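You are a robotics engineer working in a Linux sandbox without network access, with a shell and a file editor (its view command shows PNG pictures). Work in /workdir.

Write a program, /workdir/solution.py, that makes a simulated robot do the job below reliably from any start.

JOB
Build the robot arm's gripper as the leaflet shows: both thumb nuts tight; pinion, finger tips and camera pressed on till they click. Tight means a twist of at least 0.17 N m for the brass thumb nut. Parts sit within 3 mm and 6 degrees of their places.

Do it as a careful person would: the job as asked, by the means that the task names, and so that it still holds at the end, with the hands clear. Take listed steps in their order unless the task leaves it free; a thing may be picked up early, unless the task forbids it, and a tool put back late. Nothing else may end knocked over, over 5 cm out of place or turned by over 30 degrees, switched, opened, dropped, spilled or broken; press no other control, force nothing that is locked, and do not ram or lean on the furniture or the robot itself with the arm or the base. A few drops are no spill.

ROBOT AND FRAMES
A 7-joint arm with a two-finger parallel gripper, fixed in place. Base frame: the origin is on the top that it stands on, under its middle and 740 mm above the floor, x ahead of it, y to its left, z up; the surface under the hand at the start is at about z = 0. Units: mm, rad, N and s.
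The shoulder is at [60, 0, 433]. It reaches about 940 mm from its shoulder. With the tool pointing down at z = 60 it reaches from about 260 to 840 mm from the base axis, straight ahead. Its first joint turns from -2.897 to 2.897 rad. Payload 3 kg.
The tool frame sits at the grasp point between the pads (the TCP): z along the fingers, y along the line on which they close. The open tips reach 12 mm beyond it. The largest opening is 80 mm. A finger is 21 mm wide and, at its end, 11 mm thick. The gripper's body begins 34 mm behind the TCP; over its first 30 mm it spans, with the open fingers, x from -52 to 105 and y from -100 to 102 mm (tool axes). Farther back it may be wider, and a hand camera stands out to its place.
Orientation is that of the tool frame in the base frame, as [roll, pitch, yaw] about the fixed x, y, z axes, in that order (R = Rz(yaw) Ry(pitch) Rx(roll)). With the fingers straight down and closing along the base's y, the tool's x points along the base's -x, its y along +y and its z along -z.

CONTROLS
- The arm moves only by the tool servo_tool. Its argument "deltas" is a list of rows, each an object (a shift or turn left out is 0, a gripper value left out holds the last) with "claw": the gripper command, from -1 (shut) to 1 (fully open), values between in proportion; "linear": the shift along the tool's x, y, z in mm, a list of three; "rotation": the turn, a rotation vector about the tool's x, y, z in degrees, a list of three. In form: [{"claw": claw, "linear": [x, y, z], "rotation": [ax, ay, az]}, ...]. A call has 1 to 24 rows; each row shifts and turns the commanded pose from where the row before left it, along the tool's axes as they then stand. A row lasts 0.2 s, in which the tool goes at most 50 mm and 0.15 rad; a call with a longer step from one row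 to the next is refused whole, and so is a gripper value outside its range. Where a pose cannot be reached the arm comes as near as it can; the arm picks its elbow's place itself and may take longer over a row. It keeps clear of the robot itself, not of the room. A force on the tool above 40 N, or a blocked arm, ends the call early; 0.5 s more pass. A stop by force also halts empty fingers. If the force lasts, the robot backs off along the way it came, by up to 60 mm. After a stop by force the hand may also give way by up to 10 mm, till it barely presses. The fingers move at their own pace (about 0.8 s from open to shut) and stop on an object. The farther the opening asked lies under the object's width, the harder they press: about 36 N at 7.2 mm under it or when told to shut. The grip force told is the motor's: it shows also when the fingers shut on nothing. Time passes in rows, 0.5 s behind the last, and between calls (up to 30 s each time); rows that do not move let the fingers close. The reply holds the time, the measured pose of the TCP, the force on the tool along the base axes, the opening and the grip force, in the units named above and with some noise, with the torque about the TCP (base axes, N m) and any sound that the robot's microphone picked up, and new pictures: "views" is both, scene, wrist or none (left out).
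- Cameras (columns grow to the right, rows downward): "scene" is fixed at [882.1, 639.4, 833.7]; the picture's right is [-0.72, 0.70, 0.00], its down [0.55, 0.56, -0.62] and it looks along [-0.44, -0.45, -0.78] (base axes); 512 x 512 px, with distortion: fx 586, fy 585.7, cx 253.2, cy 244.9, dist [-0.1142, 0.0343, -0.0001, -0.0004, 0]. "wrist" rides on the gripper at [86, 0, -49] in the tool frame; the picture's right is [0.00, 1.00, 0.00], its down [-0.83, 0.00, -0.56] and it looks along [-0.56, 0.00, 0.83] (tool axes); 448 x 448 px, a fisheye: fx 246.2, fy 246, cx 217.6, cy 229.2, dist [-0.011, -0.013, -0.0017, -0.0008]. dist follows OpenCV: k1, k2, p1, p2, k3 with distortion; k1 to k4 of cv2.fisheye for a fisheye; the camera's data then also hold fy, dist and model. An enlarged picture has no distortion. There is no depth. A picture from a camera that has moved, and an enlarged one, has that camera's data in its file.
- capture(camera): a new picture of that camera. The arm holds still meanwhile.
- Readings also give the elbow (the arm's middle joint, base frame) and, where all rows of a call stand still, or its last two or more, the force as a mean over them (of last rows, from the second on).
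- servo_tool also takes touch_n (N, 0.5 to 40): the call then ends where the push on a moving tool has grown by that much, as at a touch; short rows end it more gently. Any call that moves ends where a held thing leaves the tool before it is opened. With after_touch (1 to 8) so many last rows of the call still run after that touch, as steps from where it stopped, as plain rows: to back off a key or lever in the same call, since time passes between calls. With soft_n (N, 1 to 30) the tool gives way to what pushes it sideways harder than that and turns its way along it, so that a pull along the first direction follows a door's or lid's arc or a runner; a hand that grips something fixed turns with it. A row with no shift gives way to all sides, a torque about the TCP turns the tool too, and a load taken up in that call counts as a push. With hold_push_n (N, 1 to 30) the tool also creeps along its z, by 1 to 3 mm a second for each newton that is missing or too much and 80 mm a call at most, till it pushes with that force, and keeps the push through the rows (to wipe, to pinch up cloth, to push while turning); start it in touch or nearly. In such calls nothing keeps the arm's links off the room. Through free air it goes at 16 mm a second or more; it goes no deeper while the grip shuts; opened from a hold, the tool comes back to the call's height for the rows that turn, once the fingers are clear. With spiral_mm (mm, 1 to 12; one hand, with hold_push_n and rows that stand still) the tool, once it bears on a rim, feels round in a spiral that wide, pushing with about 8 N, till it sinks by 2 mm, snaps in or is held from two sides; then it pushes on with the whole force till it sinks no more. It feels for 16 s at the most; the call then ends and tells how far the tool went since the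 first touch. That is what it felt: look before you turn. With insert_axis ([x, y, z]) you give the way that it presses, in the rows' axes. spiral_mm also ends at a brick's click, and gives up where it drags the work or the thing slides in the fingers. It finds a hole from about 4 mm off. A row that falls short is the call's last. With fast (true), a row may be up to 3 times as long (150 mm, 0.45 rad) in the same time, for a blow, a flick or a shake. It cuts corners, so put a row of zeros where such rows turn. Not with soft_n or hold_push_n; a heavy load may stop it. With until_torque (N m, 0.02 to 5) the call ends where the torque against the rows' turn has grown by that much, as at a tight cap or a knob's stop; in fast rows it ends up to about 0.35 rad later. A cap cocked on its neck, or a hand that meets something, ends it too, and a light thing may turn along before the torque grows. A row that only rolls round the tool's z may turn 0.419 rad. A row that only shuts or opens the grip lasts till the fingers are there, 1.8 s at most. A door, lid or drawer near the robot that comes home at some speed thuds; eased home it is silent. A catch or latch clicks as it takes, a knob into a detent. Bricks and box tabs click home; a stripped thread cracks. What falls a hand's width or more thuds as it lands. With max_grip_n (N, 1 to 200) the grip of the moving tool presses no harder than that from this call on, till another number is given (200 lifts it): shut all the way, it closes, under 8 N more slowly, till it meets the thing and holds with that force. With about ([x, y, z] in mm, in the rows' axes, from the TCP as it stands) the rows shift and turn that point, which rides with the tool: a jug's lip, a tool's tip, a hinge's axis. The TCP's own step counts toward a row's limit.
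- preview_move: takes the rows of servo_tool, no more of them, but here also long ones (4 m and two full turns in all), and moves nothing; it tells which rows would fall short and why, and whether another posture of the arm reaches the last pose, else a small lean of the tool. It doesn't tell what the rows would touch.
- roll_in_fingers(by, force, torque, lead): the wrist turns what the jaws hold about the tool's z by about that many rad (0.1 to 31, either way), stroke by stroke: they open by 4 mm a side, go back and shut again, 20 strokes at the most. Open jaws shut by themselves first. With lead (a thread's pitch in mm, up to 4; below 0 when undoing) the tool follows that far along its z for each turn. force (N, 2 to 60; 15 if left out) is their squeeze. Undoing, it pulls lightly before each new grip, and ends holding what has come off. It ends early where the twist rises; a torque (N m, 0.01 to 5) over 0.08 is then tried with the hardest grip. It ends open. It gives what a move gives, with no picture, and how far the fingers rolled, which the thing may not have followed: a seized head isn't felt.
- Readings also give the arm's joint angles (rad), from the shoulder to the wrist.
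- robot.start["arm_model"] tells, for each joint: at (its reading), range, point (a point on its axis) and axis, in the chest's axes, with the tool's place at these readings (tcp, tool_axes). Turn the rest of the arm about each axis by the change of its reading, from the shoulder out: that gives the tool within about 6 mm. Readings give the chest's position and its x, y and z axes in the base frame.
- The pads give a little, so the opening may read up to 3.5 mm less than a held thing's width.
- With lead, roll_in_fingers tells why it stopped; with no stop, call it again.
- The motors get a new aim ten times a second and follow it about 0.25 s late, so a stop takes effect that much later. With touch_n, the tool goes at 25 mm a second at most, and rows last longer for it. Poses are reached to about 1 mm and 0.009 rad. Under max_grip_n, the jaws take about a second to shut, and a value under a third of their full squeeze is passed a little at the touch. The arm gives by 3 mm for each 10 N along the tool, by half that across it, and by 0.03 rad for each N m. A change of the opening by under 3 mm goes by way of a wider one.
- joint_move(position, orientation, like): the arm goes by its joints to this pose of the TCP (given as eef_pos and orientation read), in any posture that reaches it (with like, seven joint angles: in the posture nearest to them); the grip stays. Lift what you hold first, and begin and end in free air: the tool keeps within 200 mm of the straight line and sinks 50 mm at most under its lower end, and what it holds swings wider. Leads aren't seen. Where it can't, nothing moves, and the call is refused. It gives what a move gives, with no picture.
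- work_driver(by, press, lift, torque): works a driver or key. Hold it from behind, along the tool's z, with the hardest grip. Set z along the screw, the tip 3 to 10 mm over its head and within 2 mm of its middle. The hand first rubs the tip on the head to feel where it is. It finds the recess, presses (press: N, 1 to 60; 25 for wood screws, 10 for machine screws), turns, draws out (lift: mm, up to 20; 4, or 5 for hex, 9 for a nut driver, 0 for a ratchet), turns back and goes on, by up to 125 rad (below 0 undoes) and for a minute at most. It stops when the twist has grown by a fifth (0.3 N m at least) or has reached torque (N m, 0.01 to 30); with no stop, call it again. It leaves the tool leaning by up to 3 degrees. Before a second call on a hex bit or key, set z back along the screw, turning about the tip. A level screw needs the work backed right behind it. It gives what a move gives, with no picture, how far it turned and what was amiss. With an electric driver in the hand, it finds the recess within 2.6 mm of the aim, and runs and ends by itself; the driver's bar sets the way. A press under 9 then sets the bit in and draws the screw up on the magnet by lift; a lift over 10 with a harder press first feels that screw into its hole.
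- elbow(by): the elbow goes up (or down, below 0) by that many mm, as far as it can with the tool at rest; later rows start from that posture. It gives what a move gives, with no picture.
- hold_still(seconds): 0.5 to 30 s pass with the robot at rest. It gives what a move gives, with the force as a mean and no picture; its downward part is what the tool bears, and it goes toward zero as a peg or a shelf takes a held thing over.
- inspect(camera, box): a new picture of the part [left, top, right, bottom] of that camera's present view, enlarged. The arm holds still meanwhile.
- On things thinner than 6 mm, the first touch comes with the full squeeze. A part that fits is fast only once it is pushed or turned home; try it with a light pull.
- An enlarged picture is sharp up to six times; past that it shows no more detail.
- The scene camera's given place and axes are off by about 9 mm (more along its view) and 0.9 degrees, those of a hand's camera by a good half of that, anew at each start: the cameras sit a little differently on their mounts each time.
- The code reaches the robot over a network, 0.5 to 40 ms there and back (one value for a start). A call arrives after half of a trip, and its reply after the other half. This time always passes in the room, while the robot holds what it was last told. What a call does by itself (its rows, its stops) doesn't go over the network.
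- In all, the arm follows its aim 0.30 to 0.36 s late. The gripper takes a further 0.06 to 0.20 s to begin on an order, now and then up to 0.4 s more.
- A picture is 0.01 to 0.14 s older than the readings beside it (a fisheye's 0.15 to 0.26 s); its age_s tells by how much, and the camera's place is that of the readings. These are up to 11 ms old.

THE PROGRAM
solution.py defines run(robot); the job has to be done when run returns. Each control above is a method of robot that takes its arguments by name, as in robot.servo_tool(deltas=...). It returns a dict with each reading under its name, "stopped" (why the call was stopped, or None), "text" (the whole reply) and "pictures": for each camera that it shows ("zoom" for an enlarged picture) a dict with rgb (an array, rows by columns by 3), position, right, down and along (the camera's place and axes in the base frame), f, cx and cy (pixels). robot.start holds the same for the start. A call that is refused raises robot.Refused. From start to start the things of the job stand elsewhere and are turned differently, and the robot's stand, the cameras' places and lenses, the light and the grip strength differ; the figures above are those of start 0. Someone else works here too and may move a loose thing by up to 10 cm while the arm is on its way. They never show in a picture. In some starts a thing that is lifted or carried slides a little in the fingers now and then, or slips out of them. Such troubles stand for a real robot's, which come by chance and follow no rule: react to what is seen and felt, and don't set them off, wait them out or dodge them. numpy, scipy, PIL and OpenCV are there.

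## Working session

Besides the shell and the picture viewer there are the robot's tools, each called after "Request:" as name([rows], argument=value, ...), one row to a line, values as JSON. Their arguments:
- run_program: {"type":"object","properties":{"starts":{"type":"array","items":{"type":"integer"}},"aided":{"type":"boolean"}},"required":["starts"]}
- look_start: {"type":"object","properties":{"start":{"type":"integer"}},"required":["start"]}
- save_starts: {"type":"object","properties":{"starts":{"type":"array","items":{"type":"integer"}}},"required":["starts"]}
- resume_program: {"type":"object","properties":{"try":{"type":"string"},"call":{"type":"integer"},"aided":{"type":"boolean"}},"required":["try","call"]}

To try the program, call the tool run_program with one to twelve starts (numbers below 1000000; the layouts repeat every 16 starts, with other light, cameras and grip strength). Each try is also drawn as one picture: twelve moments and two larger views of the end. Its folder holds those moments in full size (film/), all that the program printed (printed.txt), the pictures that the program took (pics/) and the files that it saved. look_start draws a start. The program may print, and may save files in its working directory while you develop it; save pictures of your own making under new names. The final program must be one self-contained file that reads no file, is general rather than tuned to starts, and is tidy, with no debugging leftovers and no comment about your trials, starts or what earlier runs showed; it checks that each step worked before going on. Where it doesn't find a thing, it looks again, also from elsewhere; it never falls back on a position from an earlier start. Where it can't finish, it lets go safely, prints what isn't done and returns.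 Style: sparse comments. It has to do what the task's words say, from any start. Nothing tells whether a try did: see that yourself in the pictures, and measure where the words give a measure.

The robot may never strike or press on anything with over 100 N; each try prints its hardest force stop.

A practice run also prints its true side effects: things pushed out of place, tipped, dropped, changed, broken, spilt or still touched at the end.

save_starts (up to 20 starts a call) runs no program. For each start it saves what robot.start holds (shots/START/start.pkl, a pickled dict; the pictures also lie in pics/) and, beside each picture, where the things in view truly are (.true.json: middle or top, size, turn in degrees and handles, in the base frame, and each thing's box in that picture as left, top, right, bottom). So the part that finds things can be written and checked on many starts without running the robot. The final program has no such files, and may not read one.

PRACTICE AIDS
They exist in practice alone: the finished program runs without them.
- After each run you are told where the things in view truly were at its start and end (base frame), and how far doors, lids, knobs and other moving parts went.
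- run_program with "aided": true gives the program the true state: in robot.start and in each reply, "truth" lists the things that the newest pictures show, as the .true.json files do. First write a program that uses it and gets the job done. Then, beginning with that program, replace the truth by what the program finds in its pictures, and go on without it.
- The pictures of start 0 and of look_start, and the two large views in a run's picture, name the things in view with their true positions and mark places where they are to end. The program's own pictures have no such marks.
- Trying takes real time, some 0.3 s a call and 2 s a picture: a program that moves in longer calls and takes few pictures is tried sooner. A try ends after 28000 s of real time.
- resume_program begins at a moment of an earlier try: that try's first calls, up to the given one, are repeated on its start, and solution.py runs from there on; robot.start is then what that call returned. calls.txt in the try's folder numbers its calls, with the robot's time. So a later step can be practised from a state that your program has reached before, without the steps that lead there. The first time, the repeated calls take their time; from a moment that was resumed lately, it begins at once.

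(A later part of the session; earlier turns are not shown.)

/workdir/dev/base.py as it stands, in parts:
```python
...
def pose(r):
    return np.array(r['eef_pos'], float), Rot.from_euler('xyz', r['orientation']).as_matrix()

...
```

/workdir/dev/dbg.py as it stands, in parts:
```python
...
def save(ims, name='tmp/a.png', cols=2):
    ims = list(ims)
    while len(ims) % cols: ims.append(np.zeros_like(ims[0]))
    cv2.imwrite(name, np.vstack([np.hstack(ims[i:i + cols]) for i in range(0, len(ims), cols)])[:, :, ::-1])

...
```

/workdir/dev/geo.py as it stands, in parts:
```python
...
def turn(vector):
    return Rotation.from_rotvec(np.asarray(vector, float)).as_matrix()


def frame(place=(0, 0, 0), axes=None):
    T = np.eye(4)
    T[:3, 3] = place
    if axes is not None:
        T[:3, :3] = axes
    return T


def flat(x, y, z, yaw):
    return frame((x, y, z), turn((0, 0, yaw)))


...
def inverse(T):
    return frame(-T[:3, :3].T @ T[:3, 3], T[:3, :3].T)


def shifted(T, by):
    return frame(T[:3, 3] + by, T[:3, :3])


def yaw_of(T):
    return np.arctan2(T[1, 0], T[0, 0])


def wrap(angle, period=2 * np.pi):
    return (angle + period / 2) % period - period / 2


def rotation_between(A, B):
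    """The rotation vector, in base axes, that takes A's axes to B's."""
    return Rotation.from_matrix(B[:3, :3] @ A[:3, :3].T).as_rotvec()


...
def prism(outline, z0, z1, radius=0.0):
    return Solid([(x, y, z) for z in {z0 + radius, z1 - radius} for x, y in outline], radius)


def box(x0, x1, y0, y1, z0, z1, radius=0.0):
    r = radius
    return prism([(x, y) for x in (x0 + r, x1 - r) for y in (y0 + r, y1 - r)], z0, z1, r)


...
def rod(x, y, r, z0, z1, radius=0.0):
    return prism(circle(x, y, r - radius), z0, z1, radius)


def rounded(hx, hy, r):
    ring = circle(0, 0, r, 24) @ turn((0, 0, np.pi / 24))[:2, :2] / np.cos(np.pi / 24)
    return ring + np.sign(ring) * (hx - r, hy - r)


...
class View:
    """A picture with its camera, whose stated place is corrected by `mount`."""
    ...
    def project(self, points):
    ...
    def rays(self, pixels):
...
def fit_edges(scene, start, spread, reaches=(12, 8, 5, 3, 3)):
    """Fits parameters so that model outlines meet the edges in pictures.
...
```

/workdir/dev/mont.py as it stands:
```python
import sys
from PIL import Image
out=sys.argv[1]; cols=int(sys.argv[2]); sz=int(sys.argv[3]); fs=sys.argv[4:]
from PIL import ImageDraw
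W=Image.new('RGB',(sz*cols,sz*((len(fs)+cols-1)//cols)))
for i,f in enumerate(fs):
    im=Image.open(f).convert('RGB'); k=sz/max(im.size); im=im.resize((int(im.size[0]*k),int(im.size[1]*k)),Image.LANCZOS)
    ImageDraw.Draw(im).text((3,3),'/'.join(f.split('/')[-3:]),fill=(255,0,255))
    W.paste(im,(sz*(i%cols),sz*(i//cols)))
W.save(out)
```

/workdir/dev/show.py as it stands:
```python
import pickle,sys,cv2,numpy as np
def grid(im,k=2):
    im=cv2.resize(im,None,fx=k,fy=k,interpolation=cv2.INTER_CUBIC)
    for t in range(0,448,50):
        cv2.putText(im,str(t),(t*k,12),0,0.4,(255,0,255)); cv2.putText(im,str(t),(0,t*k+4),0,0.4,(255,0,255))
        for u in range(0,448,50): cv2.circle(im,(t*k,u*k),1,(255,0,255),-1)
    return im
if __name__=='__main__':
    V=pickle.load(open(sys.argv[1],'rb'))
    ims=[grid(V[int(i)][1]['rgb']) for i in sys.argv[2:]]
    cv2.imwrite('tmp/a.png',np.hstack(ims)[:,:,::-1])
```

View /workdir/tmp/a.png

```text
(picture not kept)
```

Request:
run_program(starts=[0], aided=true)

```text
start 0: the program ran to its end; ended at 4 s after 44 calls; force stops 0; side effects: none; picture: runs/011_start0/film.png
truly, at the start (base frame, mm): black gripper servo middle [559.0, 328.0, 23.0], turned 78.0 degrees; blue toothed jaw middle [782.0, 256.0, 29.0], turned 73.0 degrees; blue toothed jaw middle [328.0, 145.0, 29.0], turned 17.0 degrees; grey bridge plate middle [145.0, 198.0, 8.0], turned -3.0 degrees; orange pinion middle [502.0, 74.0, 6.0], turned -92.0 degrees; red finger tip middle [355.0, 291.0, 12.0], turned -165.0 degrees; red finger tip middle [402.0, 183.0, 12.0], turned 26.0 degrees; brass thumb nut middle [579.0, 264.0, 7.0], turned -120.0 degrees; brass thumb nut middle [372.0, 337.0, 7.0], turned 147.0 degrees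; green camera middle [438.0, 314.0, 14.0], turned -22.0 degrees; leaflet middle [388.0, -107.0, 133.0], turned 180.0 degrees
truly, at the end (base frame, mm): black gripper servo middle [559.0, 328.0, 23.0], turned 78.0 degrees; blue toothed jaw middle [782.0, 256.0, 29.0], turned 73.0 degrees; blue toothed jaw middle [328.0, 145.0, 29.0], turned 17.0 degrees; grey bridge plate middle [145.0, 198.0, 8.0], turned -3.0 degrees; orange pinion middle [502.0, 74.0, 6.0], turned -92.0 degrees; red finger tip middle [355.0, 291.0, 12.0], turned -165.0 degrees; red finger tip middle [402.0, 183.0, 12.0], turned 26.0 degrees; brass thumb nut middle [579.0, 264.0, 7.0], turned -120.0 degrees; brass thumb nut middle [372.0, 337.0, 7.0], turned 147.0 degrees; green camera middle [438.0, 314.0, 14.0], turned -22.0 degrees; leaflet middle [388.0, -107.0, 133.0], turned 180.0 degrees
eaches the last pose from here)
179 20 240 [187. 204.  20.] would fall short: row 1, 2 (row 1: the arm would meet the robot's body; short by 11.0 mm and 0.227 rad; no clear posture reaches the last pose from here; it does with the tool turned by [-0.244, -0.052, 0.07] rad about the base axes)
179 40 160 [145. 136.  20.] would fall short: row 1, 2 (row 1: joint 2, 7 at its end (1 is at the shoulder); short by 10.0 mm and 0.192 rad; no clear posture reaches the last pose from here)
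179 40 200 [166. 170.  20.] would fall short: row 1, 2 (row 1: joint 2, 7 at its end (1 is at the shoulder); short by 10.0 mm and 0.192 rad; no clear posture reaches the last pose from here; it does with the tool turned by [-0.436, 0.279, 0.0] rad about the base axes)
179 40 240 [187. 204.  20.] would fall short: row 1, 2 (row 1: joint 2, 7 at its end (1 is at the shoulder); short by 10.0 mm and 0.192 rad; another posture of the arm reaches the last pose)
0 770 [468. 653.  25.] every row is in reach
0 800 [484. 678.  25.] would fall short: row 2 (row 2: the arm is stretched; short by 20.0 mm and 0.0 rad; no clear posture reaches the last pose from here)
0 830 [500. 704.  25.] would fall short: row 2 (row 2: the arm is stretched; short by 49.0 mm and 0.0 rad; no clear posture reaches the last pose from here)
0 850 [510. 721.  25.] would fall short: row 2 (row 2: the arm is stretched; short by 68.0 mm and 0.0 rad; no clear posture reaches the last pose from here)
15 770 [468. 653.  25.] every row is in reach
15 800 [484. 678.  25.] every row is in reach
15 830 [500. 704.  25.] would fall short: row 2 (row 2: the arm is stretched; short by 9.0 mm and 0.0 rad; no clear posture reaches the last pose from here)
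15 850 [510. 721.  25.] would fall short: row 2 (row 2: the arm is stretched; short by 29.0 mm and 0.0 rad; no clear posture reaches the last pose from here)
30 770 [468. 653.  25.] every row is in reach
30 800 [484. 678.  25.] every row is in reach
30 830 [500. 704.  25.] every row is in reach
30 850 [510. 721.  25.] would fall short: row 2 (row 2: joint 2 at its end (1 is at the shoulder); short by 5.0 mm and 0.0 rad; no clear posture reaches the last pose from here)
45 770 [468. 653.  25.] every row is in reach
45 800 [484. 678.  25.] every row is in reach
45 830 [500. 704.  25.] every row is in reach
45 850 [510. 721.  25.] would fall short: row 2 (row 2: joint 2 at its end (1 is at the shoulder); short by 7.0 mm and 0.0 rad; another posture of the arm reaches the last pose)
```

```bash
cd /workdir; P=$(ls -d runs/* | tail -1); cut -c1-330 $P/printed.txt
```

```text
go [330. 300. 200.] [330.2, 300.5, 200.2] [-3.142, 0.0, -2.356] None
0 0 160 [145. 136.  20.] would fall short: row 2 (row 2: the arm would meet the robot's body; short by 112.0 mm and 0.0 rad; no clear posture reaches the last pose from here)
0 0 200 [166. 170.  20.] would fall short: row 2 (row 2: the arm would meet the robot's body; short by 78.0 mm and 0.0 rad; no clear posture reaches the last pose from here)
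0 0 240 [187. 204.  20.] would fall short: row 2 (row 2: the arm would meet the robot's body; short by 52.0 mm and 0.0 rad; no clear posture reaches the last pose from here)
0 20 160 [145. 136.  20.] would fall short: row 2 (row 2: the arm would meet the robot's body; short by 94.0 mm and 0.0 rad; no clear posture reaches the last pose from here)
0 20 200 [166. 170.  20.] would fall short: row 2 (row 2: the arm would meet the robot's body; short by 57.0 mm and 0.0 rad; no clear posture reaches the last pose from here)
0 20 240 [187. 204.  20.] would fall short: row 2 (row 2: the arm would meet the robot's body; short by 17.0 mm and 0.0 rad; no clear posture reaches the last pose from here; it does with the tool turned by [-0.227, 0.14, 0.0] rad about the base axes)
0 40 160 [145. 136.  20.] would fall short: row 2 (row 2: the arm would meet the robot's body; short by 79.0 mm and 0.0 rad; no clear posture reaches the last pose from here)
0 40 200 [166. 170.  20.] would fall short: row 2 (row 2: the arm would meet the robot's body; short by 38.0 mm and 0.0 rad; no clear posture reaches the last pose from here)
0 40 240 [187. 204.  20.] every row is in reach
90 0 160 [145. 136.  20.] would fall short: row 2 (row 2: the arm would meet the robot's body; short by 127.0 mm and 0.0 rad; no clear posture reaches the last pose from here)
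90 0 200 [166. 170.  20.] would fall short: row 2 (row 2: the arm would meet the robot's body; short by 104.0 mm and 0.0 rad; no clear posture reaches the last pose from here)
90 0 240 [187. 204.  20.] would fall short: row 2 (row 2: the arm would meet the robot's body; short by 84.0 mm and 0.0 rad; no clear posture reaches the last pose from here)
90 20 160 [145. 136.  20.] would fall short: row 2 (row 2: the arm would meet the robot's body; short by 90.0 mm and 0.0 rad; no clear posture reaches the last pose from here)
90 20 200 [166. 170.  20.] would fall short: row 2 (row 2: the arm would meet the robot's body; short by 64.0 mm and 0.0 rad; no clear posture reaches the last pose from here)
90 20 240 [187. 204.  20.] would fall short: row 2 (row 2: the arm would meet the robot's body; short by 39.0 mm and 0.0 rad; no clear posture reaches the last pose from here; it does with the tool turned by [-0.122, 0.489, -0.122] rad about the base axes)
90 40 160 [145. 136.  20.] would fall short: row 2 (row 2: the arm would meet the robot's body; short by 73.0 mm and 0.0 rad; no clear posture reaches the last pose from here)
90 40 200 [166. 170.  20.] would fall short: row 2 (row 2: the arm would meet the robot's body; short by 42.0 mm and 0.0 rad; no clear posture reaches the last pose from here; it does with the tool turned by [-0.157, 0.436, -0.244] rad about the base axes)
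90 40 240 [187. 204.  20.] would fall short: row 2 (row 2: the arm would meet the robot's body; short by 14.0 mm and 0.0 rad; no clear posture reaches the last pose from here; it does with the tool turned by [-0.227, 0.14, 0.0] rad about the base axes)
179 0 160 [145. 136.  20.] would fall short: row 2 (row 2: the arm would meet the robot's body; short by 108.0 mm and 0.0 rad; no clear posture reaches the last pose from here)
179 0 200 [166. 170.  20.] would fall short: row 2 (row 2: the arm would meet the robot's body; short by 73.0 mm and 0.0 rad; no clear posture reaches the last pose from here)
179 0 240 [187. 204.  20.] would fall short: row 2 (row 2: the arm would meet the robot's body; short by 41.0 mm and 0.0 rad; no clear posture reaches the last pose from here; it does with the tool turned by [-0.436, 0.279, 0.0] rad about the base axes)
179 20 160 [145. 136.  20.] would fall short: row 1, 2 (row 1: the arm would meet the robot's body; short by 11.0 mm and 0.227 rad; no clear posture reaches the last pose from here)
179 20 200 [166. 170.  20.] would fall short: row 1, 2 (row 1: the arm would meet the robot's body; short by 11.0 mm and 0.227 rad; no clear posture reaches the last pose from here)
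179 20 240 [187. 204.  20.] would fall short: row 1, 2 (row 1: the arm would meet the robot's body; short by 11.0 mm and 0.227 rad; no clear posture reaches the last pose from here; it does with the tool turned by [-0.244, -0.052, 0.07] rad about the base axes)
179 40 160 [145. 136.  20.] would fall short: row 1, 2 (row 1: joint 2, 7 at its end (1 is at the shoulder); short by 10.0 mm and 0.192 rad; no clear posture reaches the last pose from here)
179 40 200 [166. 170.  20.] would fall short: row 1, 2 (row 1: joint 2, 7 at its end (1 is at the shoulder); short by 10.0 mm and 0.192 rad; no clear posture reaches the last pose from here; it does with the tool turned by [-0.436, 0.279, 0.0] rad about the base axes)
179 40 240 [187. 204.  20.] would fall short: row 1, 2 (row 1: joint 2, 7 at its end (1 is at the shoulder); short by 10.0 mm and 0.192 rad; another posture of the arm reaches the last pose)
0 770 [468. 653.  25.] every row is in reach
0 800 [484. 678.  25.] would fall short: row 2 (row 2: the arm is stretched; short by 20.0 mm and 0.0 rad; no clear posture reaches the last pose from here)
0 830 [500. 704.  25.] would fall short: row 2 (row 2: the arm is stretched; short by 49.0 mm and 0.0 rad; no clear posture reaches the last pose from here)
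0 850 [510. 721.  25.] would fall short: row 2 (row 2: the arm is stretched; short by 68.0 mm and 0.0 rad; no clear posture reaches the last pose from here)
15 770 [468. 653.  25.] every row is in reach
15 800 [484. 678.  25.] every row is in reach
15 830 [500. 704.  25.] would fall short: row 2 (row 2: the arm is stretched; short by 9.0 mm and 0.0 rad; no clear posture reaches the last pose from here)
15 850 [510. 721.  25.] would fall short: row 2 (row 2: the arm is stretched; short by 29.0 mm and 0.0 rad; no clear posture reaches the last pose from here)
30 770 [468. 653.  25.] every row is in reach
30 800 [484. 678.  25.] every row is in reach
30 830 [500. 704.  25.] every row is in reach
30 850 [510. 721.  25.] would fall short: row 2 (row 2: joint 2 at its end (1 is at the shoulder); short by 5.0 mm and 0.0 rad; no clear posture reaches the last pose from here)
45 770 [468. 653.  25.] every row is in reach
45 800 [484. 678.  25.] every row is in reach
45 830 [500. 704.  25.] every row is in reach
45 850 [510. 721.  25.] would fall short: row 2 (row 2: joint 2 at its end (1 is at the shoulder); short by 7.0 mm and 0.0 rad; another posture of the arm reaches the last pose)
```

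```bash
cd /workdir; cat > dev/tri.py <<'EOF'
import sys; sys.path.insert(0,'dev')
from dbg import *
x,D=pickle.load(open('dev/house.pkl','rb'))
V=pickle.load(open('dev/views7.pkl','rb'))
def tri(obs):
    A=np.zeros((3,3));b=np.zeros(3)
    for v,p in obs:
        d=v.rays([p])[0];M=np.eye(3)-np.outer(d,d);A+=M;b+=M@v.pose[:3,3]
    P=np.linalg.solve(A,b); return P.round(1),[ (v.project(P)[0]-p).round(1) for v,p in obs]
W=lambda i:View(V[i][1],x[4:])
print(tri([(W(40),(222.5,336)),(W(43),(201,342.5)),(W(38),(374,149))]))
print([W(i).pose[:3,3] for i in (38,40,43)])
from show import grid
save([grid(V[i][1]['rgb'],1) for i in (40,41,43,39,42,45)],cols=3)
im=cv2.imread('tmp/a.png'); cv2.imwrite('tmp/a.png',np.clip(im*1.6,0,255))
EOF
python3 dev/tri.py
```

```text
(array([147.2, 215.3,  70.3]), [array([0.3, 0.7]), array([ 1.1, -1.2]), array([ 0.3, -0.5])])
[array([268.9471166 , 202.53969416, 303.30858637]), array([276.99682945, 238.1608015 , 244.20212242]), array([292.32704579, 345.8079565 , 243.91354492])][ WARN:0@0.988] global loadsave.cpp:1063 imwrite_ Unsupported depth image for selected encoder is fallbacked to CV_8U.
```

View /workdir/tmp/a.png

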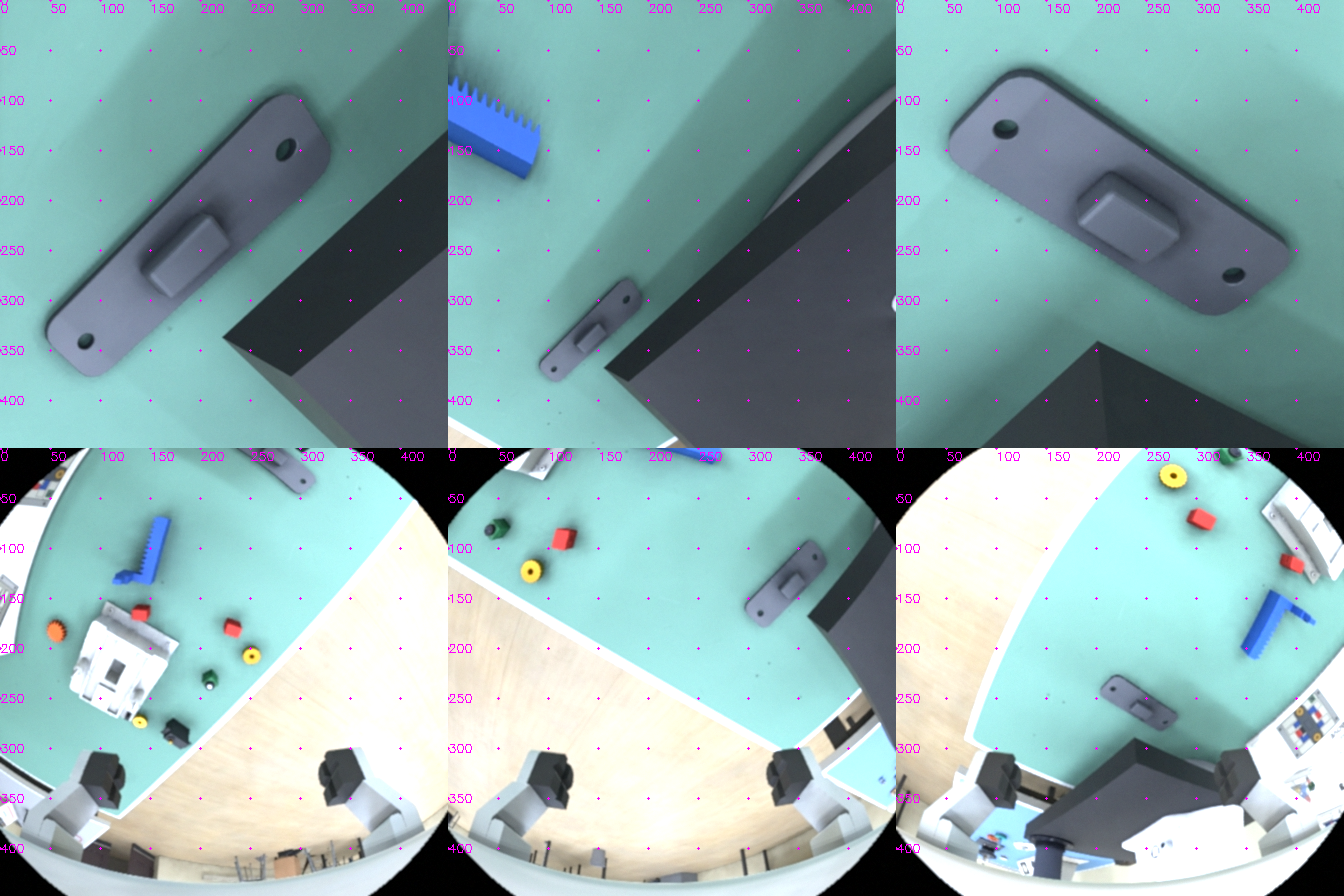

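```bash
cd /workdir; cat > dev/models.py <<'EOF'
# ---------------------------------------------------------------- the kit

DECK = 34.0
STUDS = (46.0, -46.0)
PEG = (50.0, 48.0)

HOUSING_SOLIDS = [
    box(-83.8, 83.8, -58, 58, 0, 5.2),
    prism(rounded(66, 57, 6.5), 5.2, DECK),
    box(-66, 66, -34.9, 34.9, DECK, 39.7),
    *[rod(0, y, 7.4, DECK, 58.7) for y in STUDS],
    *[rod(0, y, 2.9, 58.7, 73.8, 0.5) for y in STUDS],
]
POCKET = box(-30.5, 10.5, -10.5, 10.5, DECK, DECK)
PEG_SOLID = box(PEG[0] - 4, PEG[0] + 4, PEG[1] - 4, PEG[1] + 4, DECK, 45.6, 0.4)
HOUSING = [
    (HOUSING_SOLIDS, 'white'),
    ([POCKET], 'dark'),
    ([PEG_SOLID], 'dark'),
    ([box(20.1, 62, -13.7, 13.7, 39.4, 39.4)], 'light'),
    ([box(-62, -40.1, -13.7, 13.7, 39.4, 39.4)], 'light'),
    ([box(-62, 62, -31.4, 31.4, 39.7, 39.7)], 'dark'),
]


def jaw_solids():
    teeth = [prism([(x - 2.1, 18.8), (x + 2.1, 18.8), (x + 0.5, 14.1), (x - 0.5, 14.1), (x, 21)], 0, 24)
             for x in -72.7 + 2 * np.pi * np.arange(12)]
    return [box(-76, 5, 18.8, 30.9, 0, 24), box(-5, 5, -8, 20, 14.5, 24), box(-5, 5, -8, 8, 14.5, 43.8),
            box(-2.9, 2.9, -5, 5, 42, 56.8, 0.5), *teeth]


def pinion_solids():
    tooth = np.array([(12.5, -1.7), (12.5, 1.7), (16, 1.35), (16, -1.35), (17.9, 0.5), (17.9, -0.5)])
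    return [rod(0, 0, 13.5, 1, 11.2), *[prism(tooth @ turn((0, 0, k * np.pi / 8))[:2, :2], 1, 11.2) for k in range(16)]]


FEATURES = {
    'servo': [([box(-30, 10, -10, 10, 0, 37.2, 0.5), box(-37, 17, -9.8, 9.8, 27.8, 29.8, 0.3),
                rod(0, 0, 6.3, 36, 39.6)], 'dark'), ([rod(0, 0, 3, 39.1, 46.2, 0.5)], 'warm')],
    'pinion': [(pinion_solids(), 'warm')],
    'jaw': [(jaw_solids(), 'blue')],
    'bridge': [([prism(rounded(18.5, 56.5, 8.5), 0, 4, 0.5), box(-8, 8, -14, 14, 0, 16, 1)], 'dark')],
    'nut': [([rod(0, 0, 12.15, 4.5, 14), rod(0, 0, 7, 0, 5)], 'warm'), ([rod(0, 0, 3.65, 14, 14)], 'dark')],
    'tip': [([box(-7.5, 7.5, -10, 10, 0, 23.2, 1.8)], 'warm')],
    'camera': [([box(-9, 9, -9, 9, 0, 22.3, 1.6), rod(0, 0, 6.5, 21, 27.8, 0.5)], 'dark')],
}
EOF
cat > dev/exp_arm.py <<'EOF'
def down(yaw):
    c, s = np.cos(yaw), np.sin(yaw)
    return np.array([[c, s, 0], [s, -c, 0], [0, 0, -1.0]])

class Arm:
    def __init__(s, robot):
        s.r = robot; s.read(robot.start); s.aim = s.pose.copy()
        s.mount = frame([86, 0, -49], np.array([[0, 1, 0], [-.8275, 0, -.5614], [-.5614, 0, .8275]]).T)
    def read(s, r):
        s.last = r; s.pose = frame(r['eef_pos'], Rotation.from_euler('xyz', r['orientation']).as_matrix())
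    def rel(s, T):
        return wrap(yaw_of(T) - np.pi - np.arctan2(T[1, 3], T[0, 3] - 60) - 0.785) + 0.785
    def go(s, T, step=45, rest=0, tag='', **kw):
        A = s.aim
        dy = wrap(yaw_of(T) - yaw_of(A)); want = s.rel(T) - s.rel(A)
        dy += 2 * np.pi * np.round((want - dy) / 2 / np.pi)
        t0 = rotation_between(frame(axes=down(yaw_of(A))), A); t1 = rotation_between(frame(axes=down(yaw_of(T))), T)
        n = int(max(1, np.ceil(np.linalg.norm(T[:3, 3] - A[:3, 3]) / step), np.ceil((abs(dy) + np.linalg.norm(t1 - t0)) / 0.13)))
        rows = []; P = A
        for u in np.arange(1, n + 1) / n:
            Q = frame(A[:3, 3] * (1 - u) + T[:3, 3] * u, turn(t0 * (1 - u) + t1 * u) @ down(yaw_of(A) + u * dy))
            D = inverse(P) @ Q; P = Q
            rows.append({'linear': D[:3, 3].tolist(), 'rotation': np.degrees(Rotation.from_matrix(D[:3, :3]).as_rotvec()).tolist()})
        rows += [{}] * rest
        for i in range(0, len(rows), 24):
            s.read(s.r.servo_tool(deltas=rows[i:i + 24], **kw))
            if s.last['stopped']: break
        s.aim = s.pose.copy() if s.last['stopped'] or 'hold_push_n' in kw else T.copy()
        s.say(tag, T)
    def say(s, tag, T=None):
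        r = s.last
        extra = [l for l in r['text'].split('\n') if l.split(':')[0] not in ('time', 'eef_pos', 'orientation', 'contact_force', 'moment', 'grip_width', 'grasp_force', 'joint angles', 'elbow', 'chest position', 'chest axes')]
        if tag or r['stopped']:
            print(tag, r['time'], 'z', r['eef_pos'][2], 'err', None if T is None else ((s.pose - T)[:3, 3].round(1), (rotation_between(T, s.pose) * 1e3).round(0)), 'F', r['contact_force'], r['moment'], 'w', r['grip_width'], r['grasp_force'], extra)
    def fine(s, T, tag='fine'):
        s.go(T, rest=1)
        for i in range(3):
            e = (T - s.pose)[:3, 3]
            if np.hypot(*e[:2]) < 0.45: break
            s.go(shifted(s.aim, e * 0.6), rest=1)
        s.say(tag, T)
    def claw(s, w, tag='claw', **kw):
        s.read(s.r.servo_tool(deltas=[{'claw': float(np.clip(w / 40 - 1, -1, 1))}], **kw)); s.say(tag)
    def look(s, P, half):
        s.read(s.r.hold_still(seconds=0.5))
        full = dict(s.r.start['pictures']['wrist']); v = View(full); v.pose = s.pose @ s.mount
        u = v.project(np.array(P, float))[0]; h = max(half / np.linalg.norm(P - v.pose[:3, 3]) * full['f'], 20)
        z = s.r.inspect(camera='wrist', box=[int(max(0, u[0] - h)), int(max(0, u[1] - h)), int(min(448, u[0] + h)), int(min(448, u[1] + h))])
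        s.truth = z.get('truth')
        v = View(z['pictures']['zoom']); v.tool = s.pose.copy(); v.pose = s.pose @ s.mount
        LOG.append((z['pictures']['zoom'], s.pose.copy(), s.last['grip_width'], s.note)); pickle.dump(LOG, open('log.pkl', 'wb'))
        return v
    note = ''
import pickle
LOG = []
np.set_printoptions(suppress=True, linewidth=200)
EOF
cat dev/geo.py dev/models.py dev/exp_arm.py > solution.py; cat >> solution.py <<'EOF'

def run(robot):
    a = Arm(robot); H = flat(500, 190, 0, 0); views = []
    a.note = 'housing'
    for yaw, off, side, z, tilt in ((1, -40, 0, 160, 0), (1, 60, 60, 150, 0), (1.5, -20, -50, 150, 0), (2, -30, 0, 160, 0), (2, 0, 50, 150, .35), (1.25, 40, 0, 140, -.3)):
        R = down(yaw * np.pi); p = H[:3, 3] + R[:, 0] * off + R[:, 1] * side + [0, 0, z]
        a.go(frame(p, R @ turn((0, tilt, 0))))
        views.append(a.look(H[:3, 3] + [0, 0, 30], 85))
    M0 = a.mount
    def scene(x):
        for v in views: v.pose = v.tool @ M0 @ frame(x[4:7], turn(x[7:]))
        return [(v, flat(*x[:4]), HOUSING, ()) for v in views]
    x, m, sd = fit_edges(scene, [500, 190, 0, 0, -1.6, 4.6, 9, .005, 0, .011], [5, 5, 5, .05, 5, 5, 5, .02, .02, .02])
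    print(x.round(4), m, sd.round(4)); H = flat(*x[:4]); a.mount = M0 @ frame(x[4:7], turn(x[7:]))
    def locate(kind, T0, half):
        a.note = kind
        v = a.look(T0[:3, 3] + [0, 0, 15], half)
        y, m, sd = fit_edges(lambda y: [(v, flat(y[0], y[1], H[2, 3], y[2]), FEATURES[kind], ())], [*T0[:2, 3], yaw_of(T0)], [3, 3, .05], (25, 15, 8, 5, 3, 3))
        print(kind, y.round(3), m, sd.round(3)); return flat(y[0], y[1], H[2, 3], y[2])
    def inhand(kind, G, half):
        a.note = 'held ' + kind; T0 = a.pose @ inverse(G)
        v = a.look(a.pose[:3, 3] + [0, 0, -10], half)
    def pick(kind, T0, G, w, half):
        a.go(shifted(a.aim, [0, 0, max(0, 150 - a.aim[2, 3])]))
        a.go(shifted(T0 @ G, [0, 0, 110])); a.claw(w + 14, '')
        T = locate(kind, T0, half); P = T @ G
        a.fine(shifted(P, [0, 0, 25]), ''); a.go(P, step=10, tag='at'); 
        before = a.pose.copy(); a.claw(0, 'shut'); G2 = inverse(T) @ before; G2 = shifted(G2, G2[:3, 1] * ((G - G2)[:3, 3] @ G2[:3, 1]))
        a.go(shifted(P, [0, 0, 130]), step=30, tag='lift'); inhand(kind, G2, half)
        return G2
    G = pick('servo', flat(556.7, 318, 0, 4.509), frame((-10, 0, 41.5), down(np.pi)), 20, 40)
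    P = H @ flat(0, 0, DECK - 27.8, 0) @ G
    a.go(shifted(P, [0, 0, 90])); a.fine(shifted(P, [0, 0, 32])); inhand('servo', G, 40)
    a.go(shifted(P, [0, 0, -3]), step=3, touch_n=5, tag='in')
    a.claw(28, 'open'); a.go(shifted(P, [0, 0, 90]), step=30); a.note = 'seated'; a.look(H[:3, 3] + [0, 0, 40], 45); print(a.truth[0])
    G = pick('pinion', flat(501.7, 74, 0, -1.61), frame((0, 0, 13.5), down(np.pi / 16 * 25)), 36, 28)
    P = H @ flat(0, 0, DECK + 11.8, -np.pi / 2) @ G
    a.go(shifted(P, [0, 0, 90])); a.fine(shifted(P, [0, 0, 12])); inhand('pinion', G, 30)
    a.go(shifted(P, [0, 0, -3]), step=2, touch_n=4, tag='in')
    for i in range(10):
        a.go(shifted(a.aim, [0, 0, -1]), tag='press', rest=2)
        if abs(a.last['contact_force'][2]) > 28: break
    a.claw(42, 'open'); a.go(shifted(P, [0, 0, 90]), step=30); a.note = 'seated'; a.look(H[:3, 3] + [0, 0, 40], 45); print([t for t in a.truth if 'pinion' in t['name']])
EOF
```

```text
(no output)
```

Request:
run_program(starts=[0], aided=true)

```text
start 0: the program ran to its end; ended at 110 s after 80 calls; force stops 2, the hardest at 50 N; side effects: none; picture: runs/012_start0/film.png
truly, at the start (base frame, mm): black gripper servo middle [559.0, 328.0, 23.0], turned 78.0 degrees; blue toothed jaw middle [782.0, 256.0, 29.0], turned 73.0 degrees; blue toothed jaw middle [328.0, 145.0, 29.0], turned 17.0 degrees; grey bridge plate middle [145.0, 198.0, 8.0], turned -3.0 degrees; orange pinion middle [502.0, 74.0, 6.0], turned -92.0 degrees; red finger tip middle [355.0, 291.0, 12.0], turned -165.0 degrees; red finger tip middle [402.0, 183.0, 12.0], turned 26.0 degrees; brass thumb nut middle [579.0, 264.0, 7.0], turned -120.0 degrees; brass thumb nut middle [372.0, 337.0,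 7.0], turned 147.0 degrees; green camera middle [438.0, 314.0, 14.0], turned -22.0 degrees; leaflet middle [388.0, -107.0, 133.0], turned 180.0 degrees
truly, at the end (base frame, mm): black gripper servo middle [490.0, 190.0, 30.0], turned 179.0 degrees; blue toothed jaw middle [782.0, 256.0, 29.0], turned 73.0 degrees; blue toothed jaw middle [328.0, 145.0, 29.0], turned 17.0 degrees; grey bridge plate middle [145.0, 198.0, 8.0], turned -3.0 degrees; orange pinion middle [502.0, 74.0, 6.0], turned -92.0 degrees; red finger tip middle [355.0, 291.0, 12.0], turned -165.0 degrees; red finger tip middle [402.0, 183.0, 12.0], turned 26.0 degrees; brass thumb nut middle [579.0, 264.0, 7.0], turned -120.0 degrees; brass thumb nut middle [372.0, 337.0, 7.0], turned 147.0 degrees; green camera middle [438.0, 314.0, 14.0], turned -22.0 degrees; leaflet middle [388.0, -107.0, 133.0], turned 180.0 degrees
 hardest at 50 N']
press 96.8 z 83.2 err (array([ 0.7,  1.2, -0.8]), array([-15.,   5.,  -1.])) F [0.3, 0.2, -0.3] [-0.05, -0.04, 0.01] w 0.0 27.7 ['mean force: [-0.06, -0.1, -0.21]', "joints allow a turn about the tool's z of: [2.793, -4.712]", 'stops so far: 2, the hardest at 50 N']
press 98.0 z 82.3 err (array([ 0.7,  1.3, -0.7]), array([-15.,   5.,  -1.])) F [-0.2, -0.8, -0.5] [0.02, 0.0, -0.02] w 0.0 27.9 ['mean force: [0.03, -0.08, -0.07]', "joints allow a turn about the tool's z of: [2.793, -4.712]", 'stops so far: 2, the hardest at 50 N']
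press 99.3 z 81.0 err (array([ 0.6,  1.2, -1. ]), array([-15.,   5.,  -1.])) F [0.3, 0.0, 0.6] [-0.03, 0.01, 0.01] w 0.0 28.0 ['mean force: [0.24, -0.01, 0.22]', "joints allow a turn about the tool's z of: [2.793, -4.712]", 'stops so far: 2, the hardest at 50 N']
press 100.5 z 80.1 err (array([ 0.7,  0.8, -0.9]), array([-15.,   5.,  -1.])) F [-0.1, -0.7, -0.5] [-0.05, 0.01, 0.01] w 0.0 28.1 ['mean force: [0.17, 0.07, 0.16]', "joints allow a turn about the tool's z of: [2.793, -4.712]", 'stops so far: 2, the hardest at 50 N']
press 101.8 z 79.1 err (array([ 0.7,  1.1, -0.9]), array([-15.,   5.,  -1.])) F [-0.3, 1.0, 0.1] [-0.02, -0.03, 0.0] w 0.0 28.0 ['mean force: [-0.11, 0.15, -0.23]', "joints allow a turn about the tool's z of: [2.793, -4.712]", 'stops so far: 2, the hardest at 50 N']
press 103.0 z 76.8 err (array([ 0.8,  1.1, -2.2]), array([-15.,   5.,  -1.])) F [-0.1, 0.1, 0.5] [0.0, 0.0, -0.01] w 0.0 28.3 ['mean force: [-0.17, 0.3, 0.1]', "joints allow a turn about the tool's z of: [2.793, -4.712]", 'stops so far: 2, the hardest at 50 N']
press 104.3 z 76.8 err (array([ 0.8,  1.1, -1.2]), array([-15.,   5.,  -1.])) F [0.5, 0.4, 0.3] [-0.01, 0.0, -0.01] w 0.0 27.9 ['mean force: [-0.02, -0.05, -0.27]', "joints allow a turn about the tool's z of: [2.793, -4.712]", 'stops so far: 2, the hardest at 50 N']
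press 105.5 z 74.7 err (array([ 0.9,  1.2, -2.3]), array([-15.,   5.,  -1.])) F [0.1, -0.5, 0.9] [-0.02, -0.02, 0.02] w 0.0 27.7 ['mean force: [0.21, 0.07, 0.02]', "joints allow a turn about the tool's z of: [2.793, -4.712]", 'stops so far: 2, the hardest at 50 N']
open 107.2 z 74.7 err None F [0.2, -0.2, -0.6] [0.02, 0.05, -0.01] w 42.3 0.1 ['mean force: [0.0, -0.09, -0.04]', "joints allow a turn about the tool's z of: [2.793, -4.712]", 'stops so far: 2, the hardest at 50 N']
[{'name': 'orange pinion', 'centre': [502.0, 74.0, 6.0], 'size': [36.0, 36.0, 11.0], 'yaw': -92.0, 'tilt': 0, 'foot_top_z': [0.0, 11.0]}]
```

```bash
cd /workdir; P=$(ls -d runs/* | tail -1); cut -c1-330 $P/printed.txt; python3 dev/mont.py tmp/a.png 4 440 $(ls $P/pics/*_zoom.png | tail -8)
```

```text
[500.0244 189.9123   0.6498  -0.0012  -1.2759   4.6683   9.9608   0.0064  -0.002    0.012 ] 0.9147647880763856 [0.0485 0.0366 0.2768 0.0011 0.2386 0.2714 0.2412 0.001  0.0012 0.0008]
servo [556.389 317.921  -1.787] 0.8298755186721992 [0.086 0.092 0.005]
at 48.7 z 43.1 err (array([-0.5, -0.1,  1. ]), array([-3.,  2., -4.])) F [0.0, 0.0, -0.1] [-0.01, -0.01, -0.01] w 33.7 0.0 ["joints allow a turn about the tool's z of: [6.283, -0.349]"]
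shut 50.0 z 43.1 err None F [-0.9, 0.6, 0.2] [0.0, -0.02, 0.01] w 18.9 36.0 ['mean force: [0.13, 0.33, 0.3]', "joints allow a turn about the tool's z of: [6.283, -0.349]"]
lift 51.6 z 173.8 err (array([-1.1, -3.2,  1.7]), array([-3.,  2., -2.])) F [0.9, 0.0, -1.1] [-0.01, -0.03, -0.01] w 18.9 36.0 ["joints allow a turn about the tool's z of: [6.283, -0.349]"]
fine 63.3 z 82.6 err (array([-0.1, -0.1,  1.3]), array([ 2.,  2., -7.])) F [-0.1, 0.9, -0.5] [0.02, -0.02, 0.02] w 18.9 36.2 ["joints allow a turn about the tool's z of: [2.443, -4.887]"]
in 67.4 z 50.2 err (array([ 0.3, -0.4,  3.9]), array([ 5., -0., -6.])) F [0.4, 1.4, 2.4] [0.07, -0.04, 0.01] w 18.9 35.6 ["joints allow a turn about the tool's z of: [2.443, -4.887]"]
open 68.5 z 50.3 err None F [-1.1, -0.2, 3.6] [0.17, -0.1, 0.06] w 28.2 0.1 ['mean force: [-0.46, 0.42, 3.65]', "joints allow a turn about the tool's z of: [2.443, -4.887]"]
{'name': 'black gripper servo', 'centre': [490.0, 190.0, 30.0], 'size': [54.0, 20.0, 46.0], 'yaw': 179.0, 'tilt': 0, 'foot_top_z': [7.0, 54.0]}
pinion [502.234  74.1    -1.611] 0.9738562091503268 [0.052 0.035 0.002]
 77.0 z 49.2 err (array([-2.7,  0.3, 10.1]), array([ 2.,  7., -3.])) F [0.3, -0.4, 0.6] [-0.01, 0.0, -0.04] w 49.7 0.0 ["joints allow a turn about the tool's z of: [2.967, -4.538]", 'stops so far: 1, the hardest at 40 N', 'stopped in row 3: the force on the tool passed its limit at 40 N (the readings are from after the stop); th
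at 81.0 z 44.4 err (array([ 0.4,  1.5, 30.3]), array([ 73., -13.,  33.])) F [-2.2, -5.3, 8.5] [0.7, -0.04, 0.23] w 49.7 0.1 ["joints allow a turn about the tool's z of: [2.967, -4.538]", 'stops so far: 2, the hardest at 50 N', 'stopped in row 2: the force on the tool passed its limit at 50 N (the readings are from after the stop
shut 82.5 z 44.9 err None F [0.2, 0.0, 0.4] [0.0, -0.03, 0.0] w 0.0 27.7 ['mean force: [-0.14, -0.55, 0.95]', "joints allow a turn about the tool's z of: [2.967, -4.538]", 'stops so far: 2, the hardest at 50 N']
lift 83.9 z 144.8 err (array([-0.4,  1.7,  0.7]), array([-12.,  -2.,  -5.])) F [-0.3, 0.1, 0.2] [-0.05, -0.01, -0.03] w 0.0 28.6 ["joints allow a turn about the tool's z of: [2.793, -4.538]", 'stops so far: 2, the hardest at 50 N']
fine 89.7 z 102.0 err (array([-0.3, -0.2,  0. ]), array([-15.,   5.,  -1.])) F [0.0, 1.0, -0.4] [-0.01, -0.02, 0.02] w 0.0 27.7 ["joints allow a turn about the tool's z of: [2.793, -4.538]", 'stops so far: 2, the hardest at 50 N']
in 93.0 z 86.2 err (array([ 0.7,  1. , -0.8]), array([-15.,   5.,  -1.])) F [0.5, 0.5, -0.1] [0.01, 0.03, 0.0] w 0.0 28.0 ["joints allow a turn about the tool's z of: [2.793, -4.712]", 'stops so far: 2, the hardest at 50 N']
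press 94.3 z 85.1 err (array([ 1. ,  1.2, -0.9]), array([-15.,   5.,  -1.])) F [-0.5, 0.2, 1.1] [-0.01, 0.01, 0.02] w 0.0 27.5 ['mean force: [0.13, 0.04, -0.08]', "joints allow a turn about the tool's z of: [2.793, -4.712]", 'stops so far: 2, the hardest at 50 N']
press 95.5 z 84.3 err (array([ 0.8,  1.1, -0.7]), array([-15.,   5.,  -1.])) F [0.1, 0.7, 0.2] [0.0, 0.01, 0.0] w 0.0 28.1 ['mean force: [-0.1, 0.34, -0.09]', "joints allow a turn about the tool's z of: [2.793, -4.712]", 'stops so far: 2, the hardest at 50 N']
press 96.8 z 83.2 err (array([ 0.7,  1.2, -0.8]), array([-15.,   5.,  -1.])) F [0.3, 0.2, -0.3] [-0.05, -0.04, 0.01] w 0.0 27.7 ['mean force: [-0.06, -0.1, -0.21]', "joints allow a turn about the tool's z of: [2.793, -4.712]", 'stops so far: 2, the hardest at 50 N']
press 98.0 z 82.3 err (array([ 0.7,  1.3, -0.7]), array([-15.,   5.,  -1.])) F [-0.2, -0.8, -0.5] [0.02, 0.0, -0.02] w 0.0 27.9 ['mean force: [0.03, -0.08, -0.07]', "joints allow a turn about the tool's z of: [2.793, -4.712]", 'stops so far: 2, the hardest at 50 N']
press 99.3 z 81.0 err (array([ 0.6,  1.2, -1. ]), array([-15.,   5.,  -1.])) F [0.3, 0.0, 0.6] [-0.03, 0.01, 0.01] w 0.0 28.0 ['mean force: [0.24, -0.01, 0.22]', "joints allow a turn about the tool's z of: [2.793, -4.712]", 'stops so far: 2, the hardest at 50 N']
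press 100.5 z 80.1 err (array([ 0.7,  0.8, -0.9]), array([-15.,   5.,  -1.])) F [-0.1, -0.7, -0.5] [-0.05, 0.01, 0.01] w 0.0 28.1 ['mean force: [0.17, 0.07, 0.16]', "joints allow a turn about the tool's z of: [2.793, -4.712]", 'stops so far: 2, the hardest at 50 N']
press 101.8 z 79.1 err (array([ 0.7,  1.1, -0.9]), array([-15.,   5.,  -1.])) F [-0.3, 1.0, 0.1] [-0.02, -0.03, 0.0] w 0.0 28.0 ['mean force: [-0.11, 0.15, -0.23]', "joints allow a turn about the tool's z of: [2.793, -4.712]", 'stops so far: 2, the hardest at 50 N']
press 103.0 z 76.8 err (array([ 0.8,  1.1, -2.2]), array([-15.,   5.,  -1.])) F [-0.1, 0.1, 0.5] [0.0, 0.0, -0.01] w 0.0 28.3 ['mean force: [-0.17, 0.3, 0.1]', "joints allow a turn about the tool's z of: [2.793, -4.712]", 'stops so far: 2, the hardest at 50 N']
press 104.3 z 76.8 err (array([ 0.8,  1.1, -1.2]), array([-15.,   5.,  -1.])) F [0.5, 0.4, 0.3] [-0.01, 0.0, -0.01] w 0.0 27.9 ['mean force: [-0.02, -0.05, -0.27]', "joints allow a turn about the tool's z of: [2.793, -4.712]", 'stops so far: 2, the hardest at 50 N']
press 105.5 z 74.7 err (array([ 0.9,  1.2, -2.3]), array([-15.,   5.,  -1.])) F [0.1, -0.5, 0.9] [-0.02, -0.02, 0.02] w 0.0 27.7 ['mean force: [0.21, 0.07, 0.02]', "joints allow a turn about the tool's z of: [2.793, -4.712]", 'stops so far: 2, the hardest at 50 N']
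open 107.2 z 74.7 err None F [0.2, -0.2, -0.6] [0.02, 0.05, -0.01] w 42.3 0.1 ['mean force: [0.0, -0.09, -0.04]', "joints allow a turn about the tool's z of: [2.793, -4.712]", 'stops so far: 2, the hardest at 50 N']
[{'name': 'orange pinion', 'centre': [502.0, 74.0, 6.0], 'size': [36.0, 36.0, 11.0], 'yaw': -92.0, 'tilt': 0, 'foot_top_z': [0.0, 11.0]}]
```

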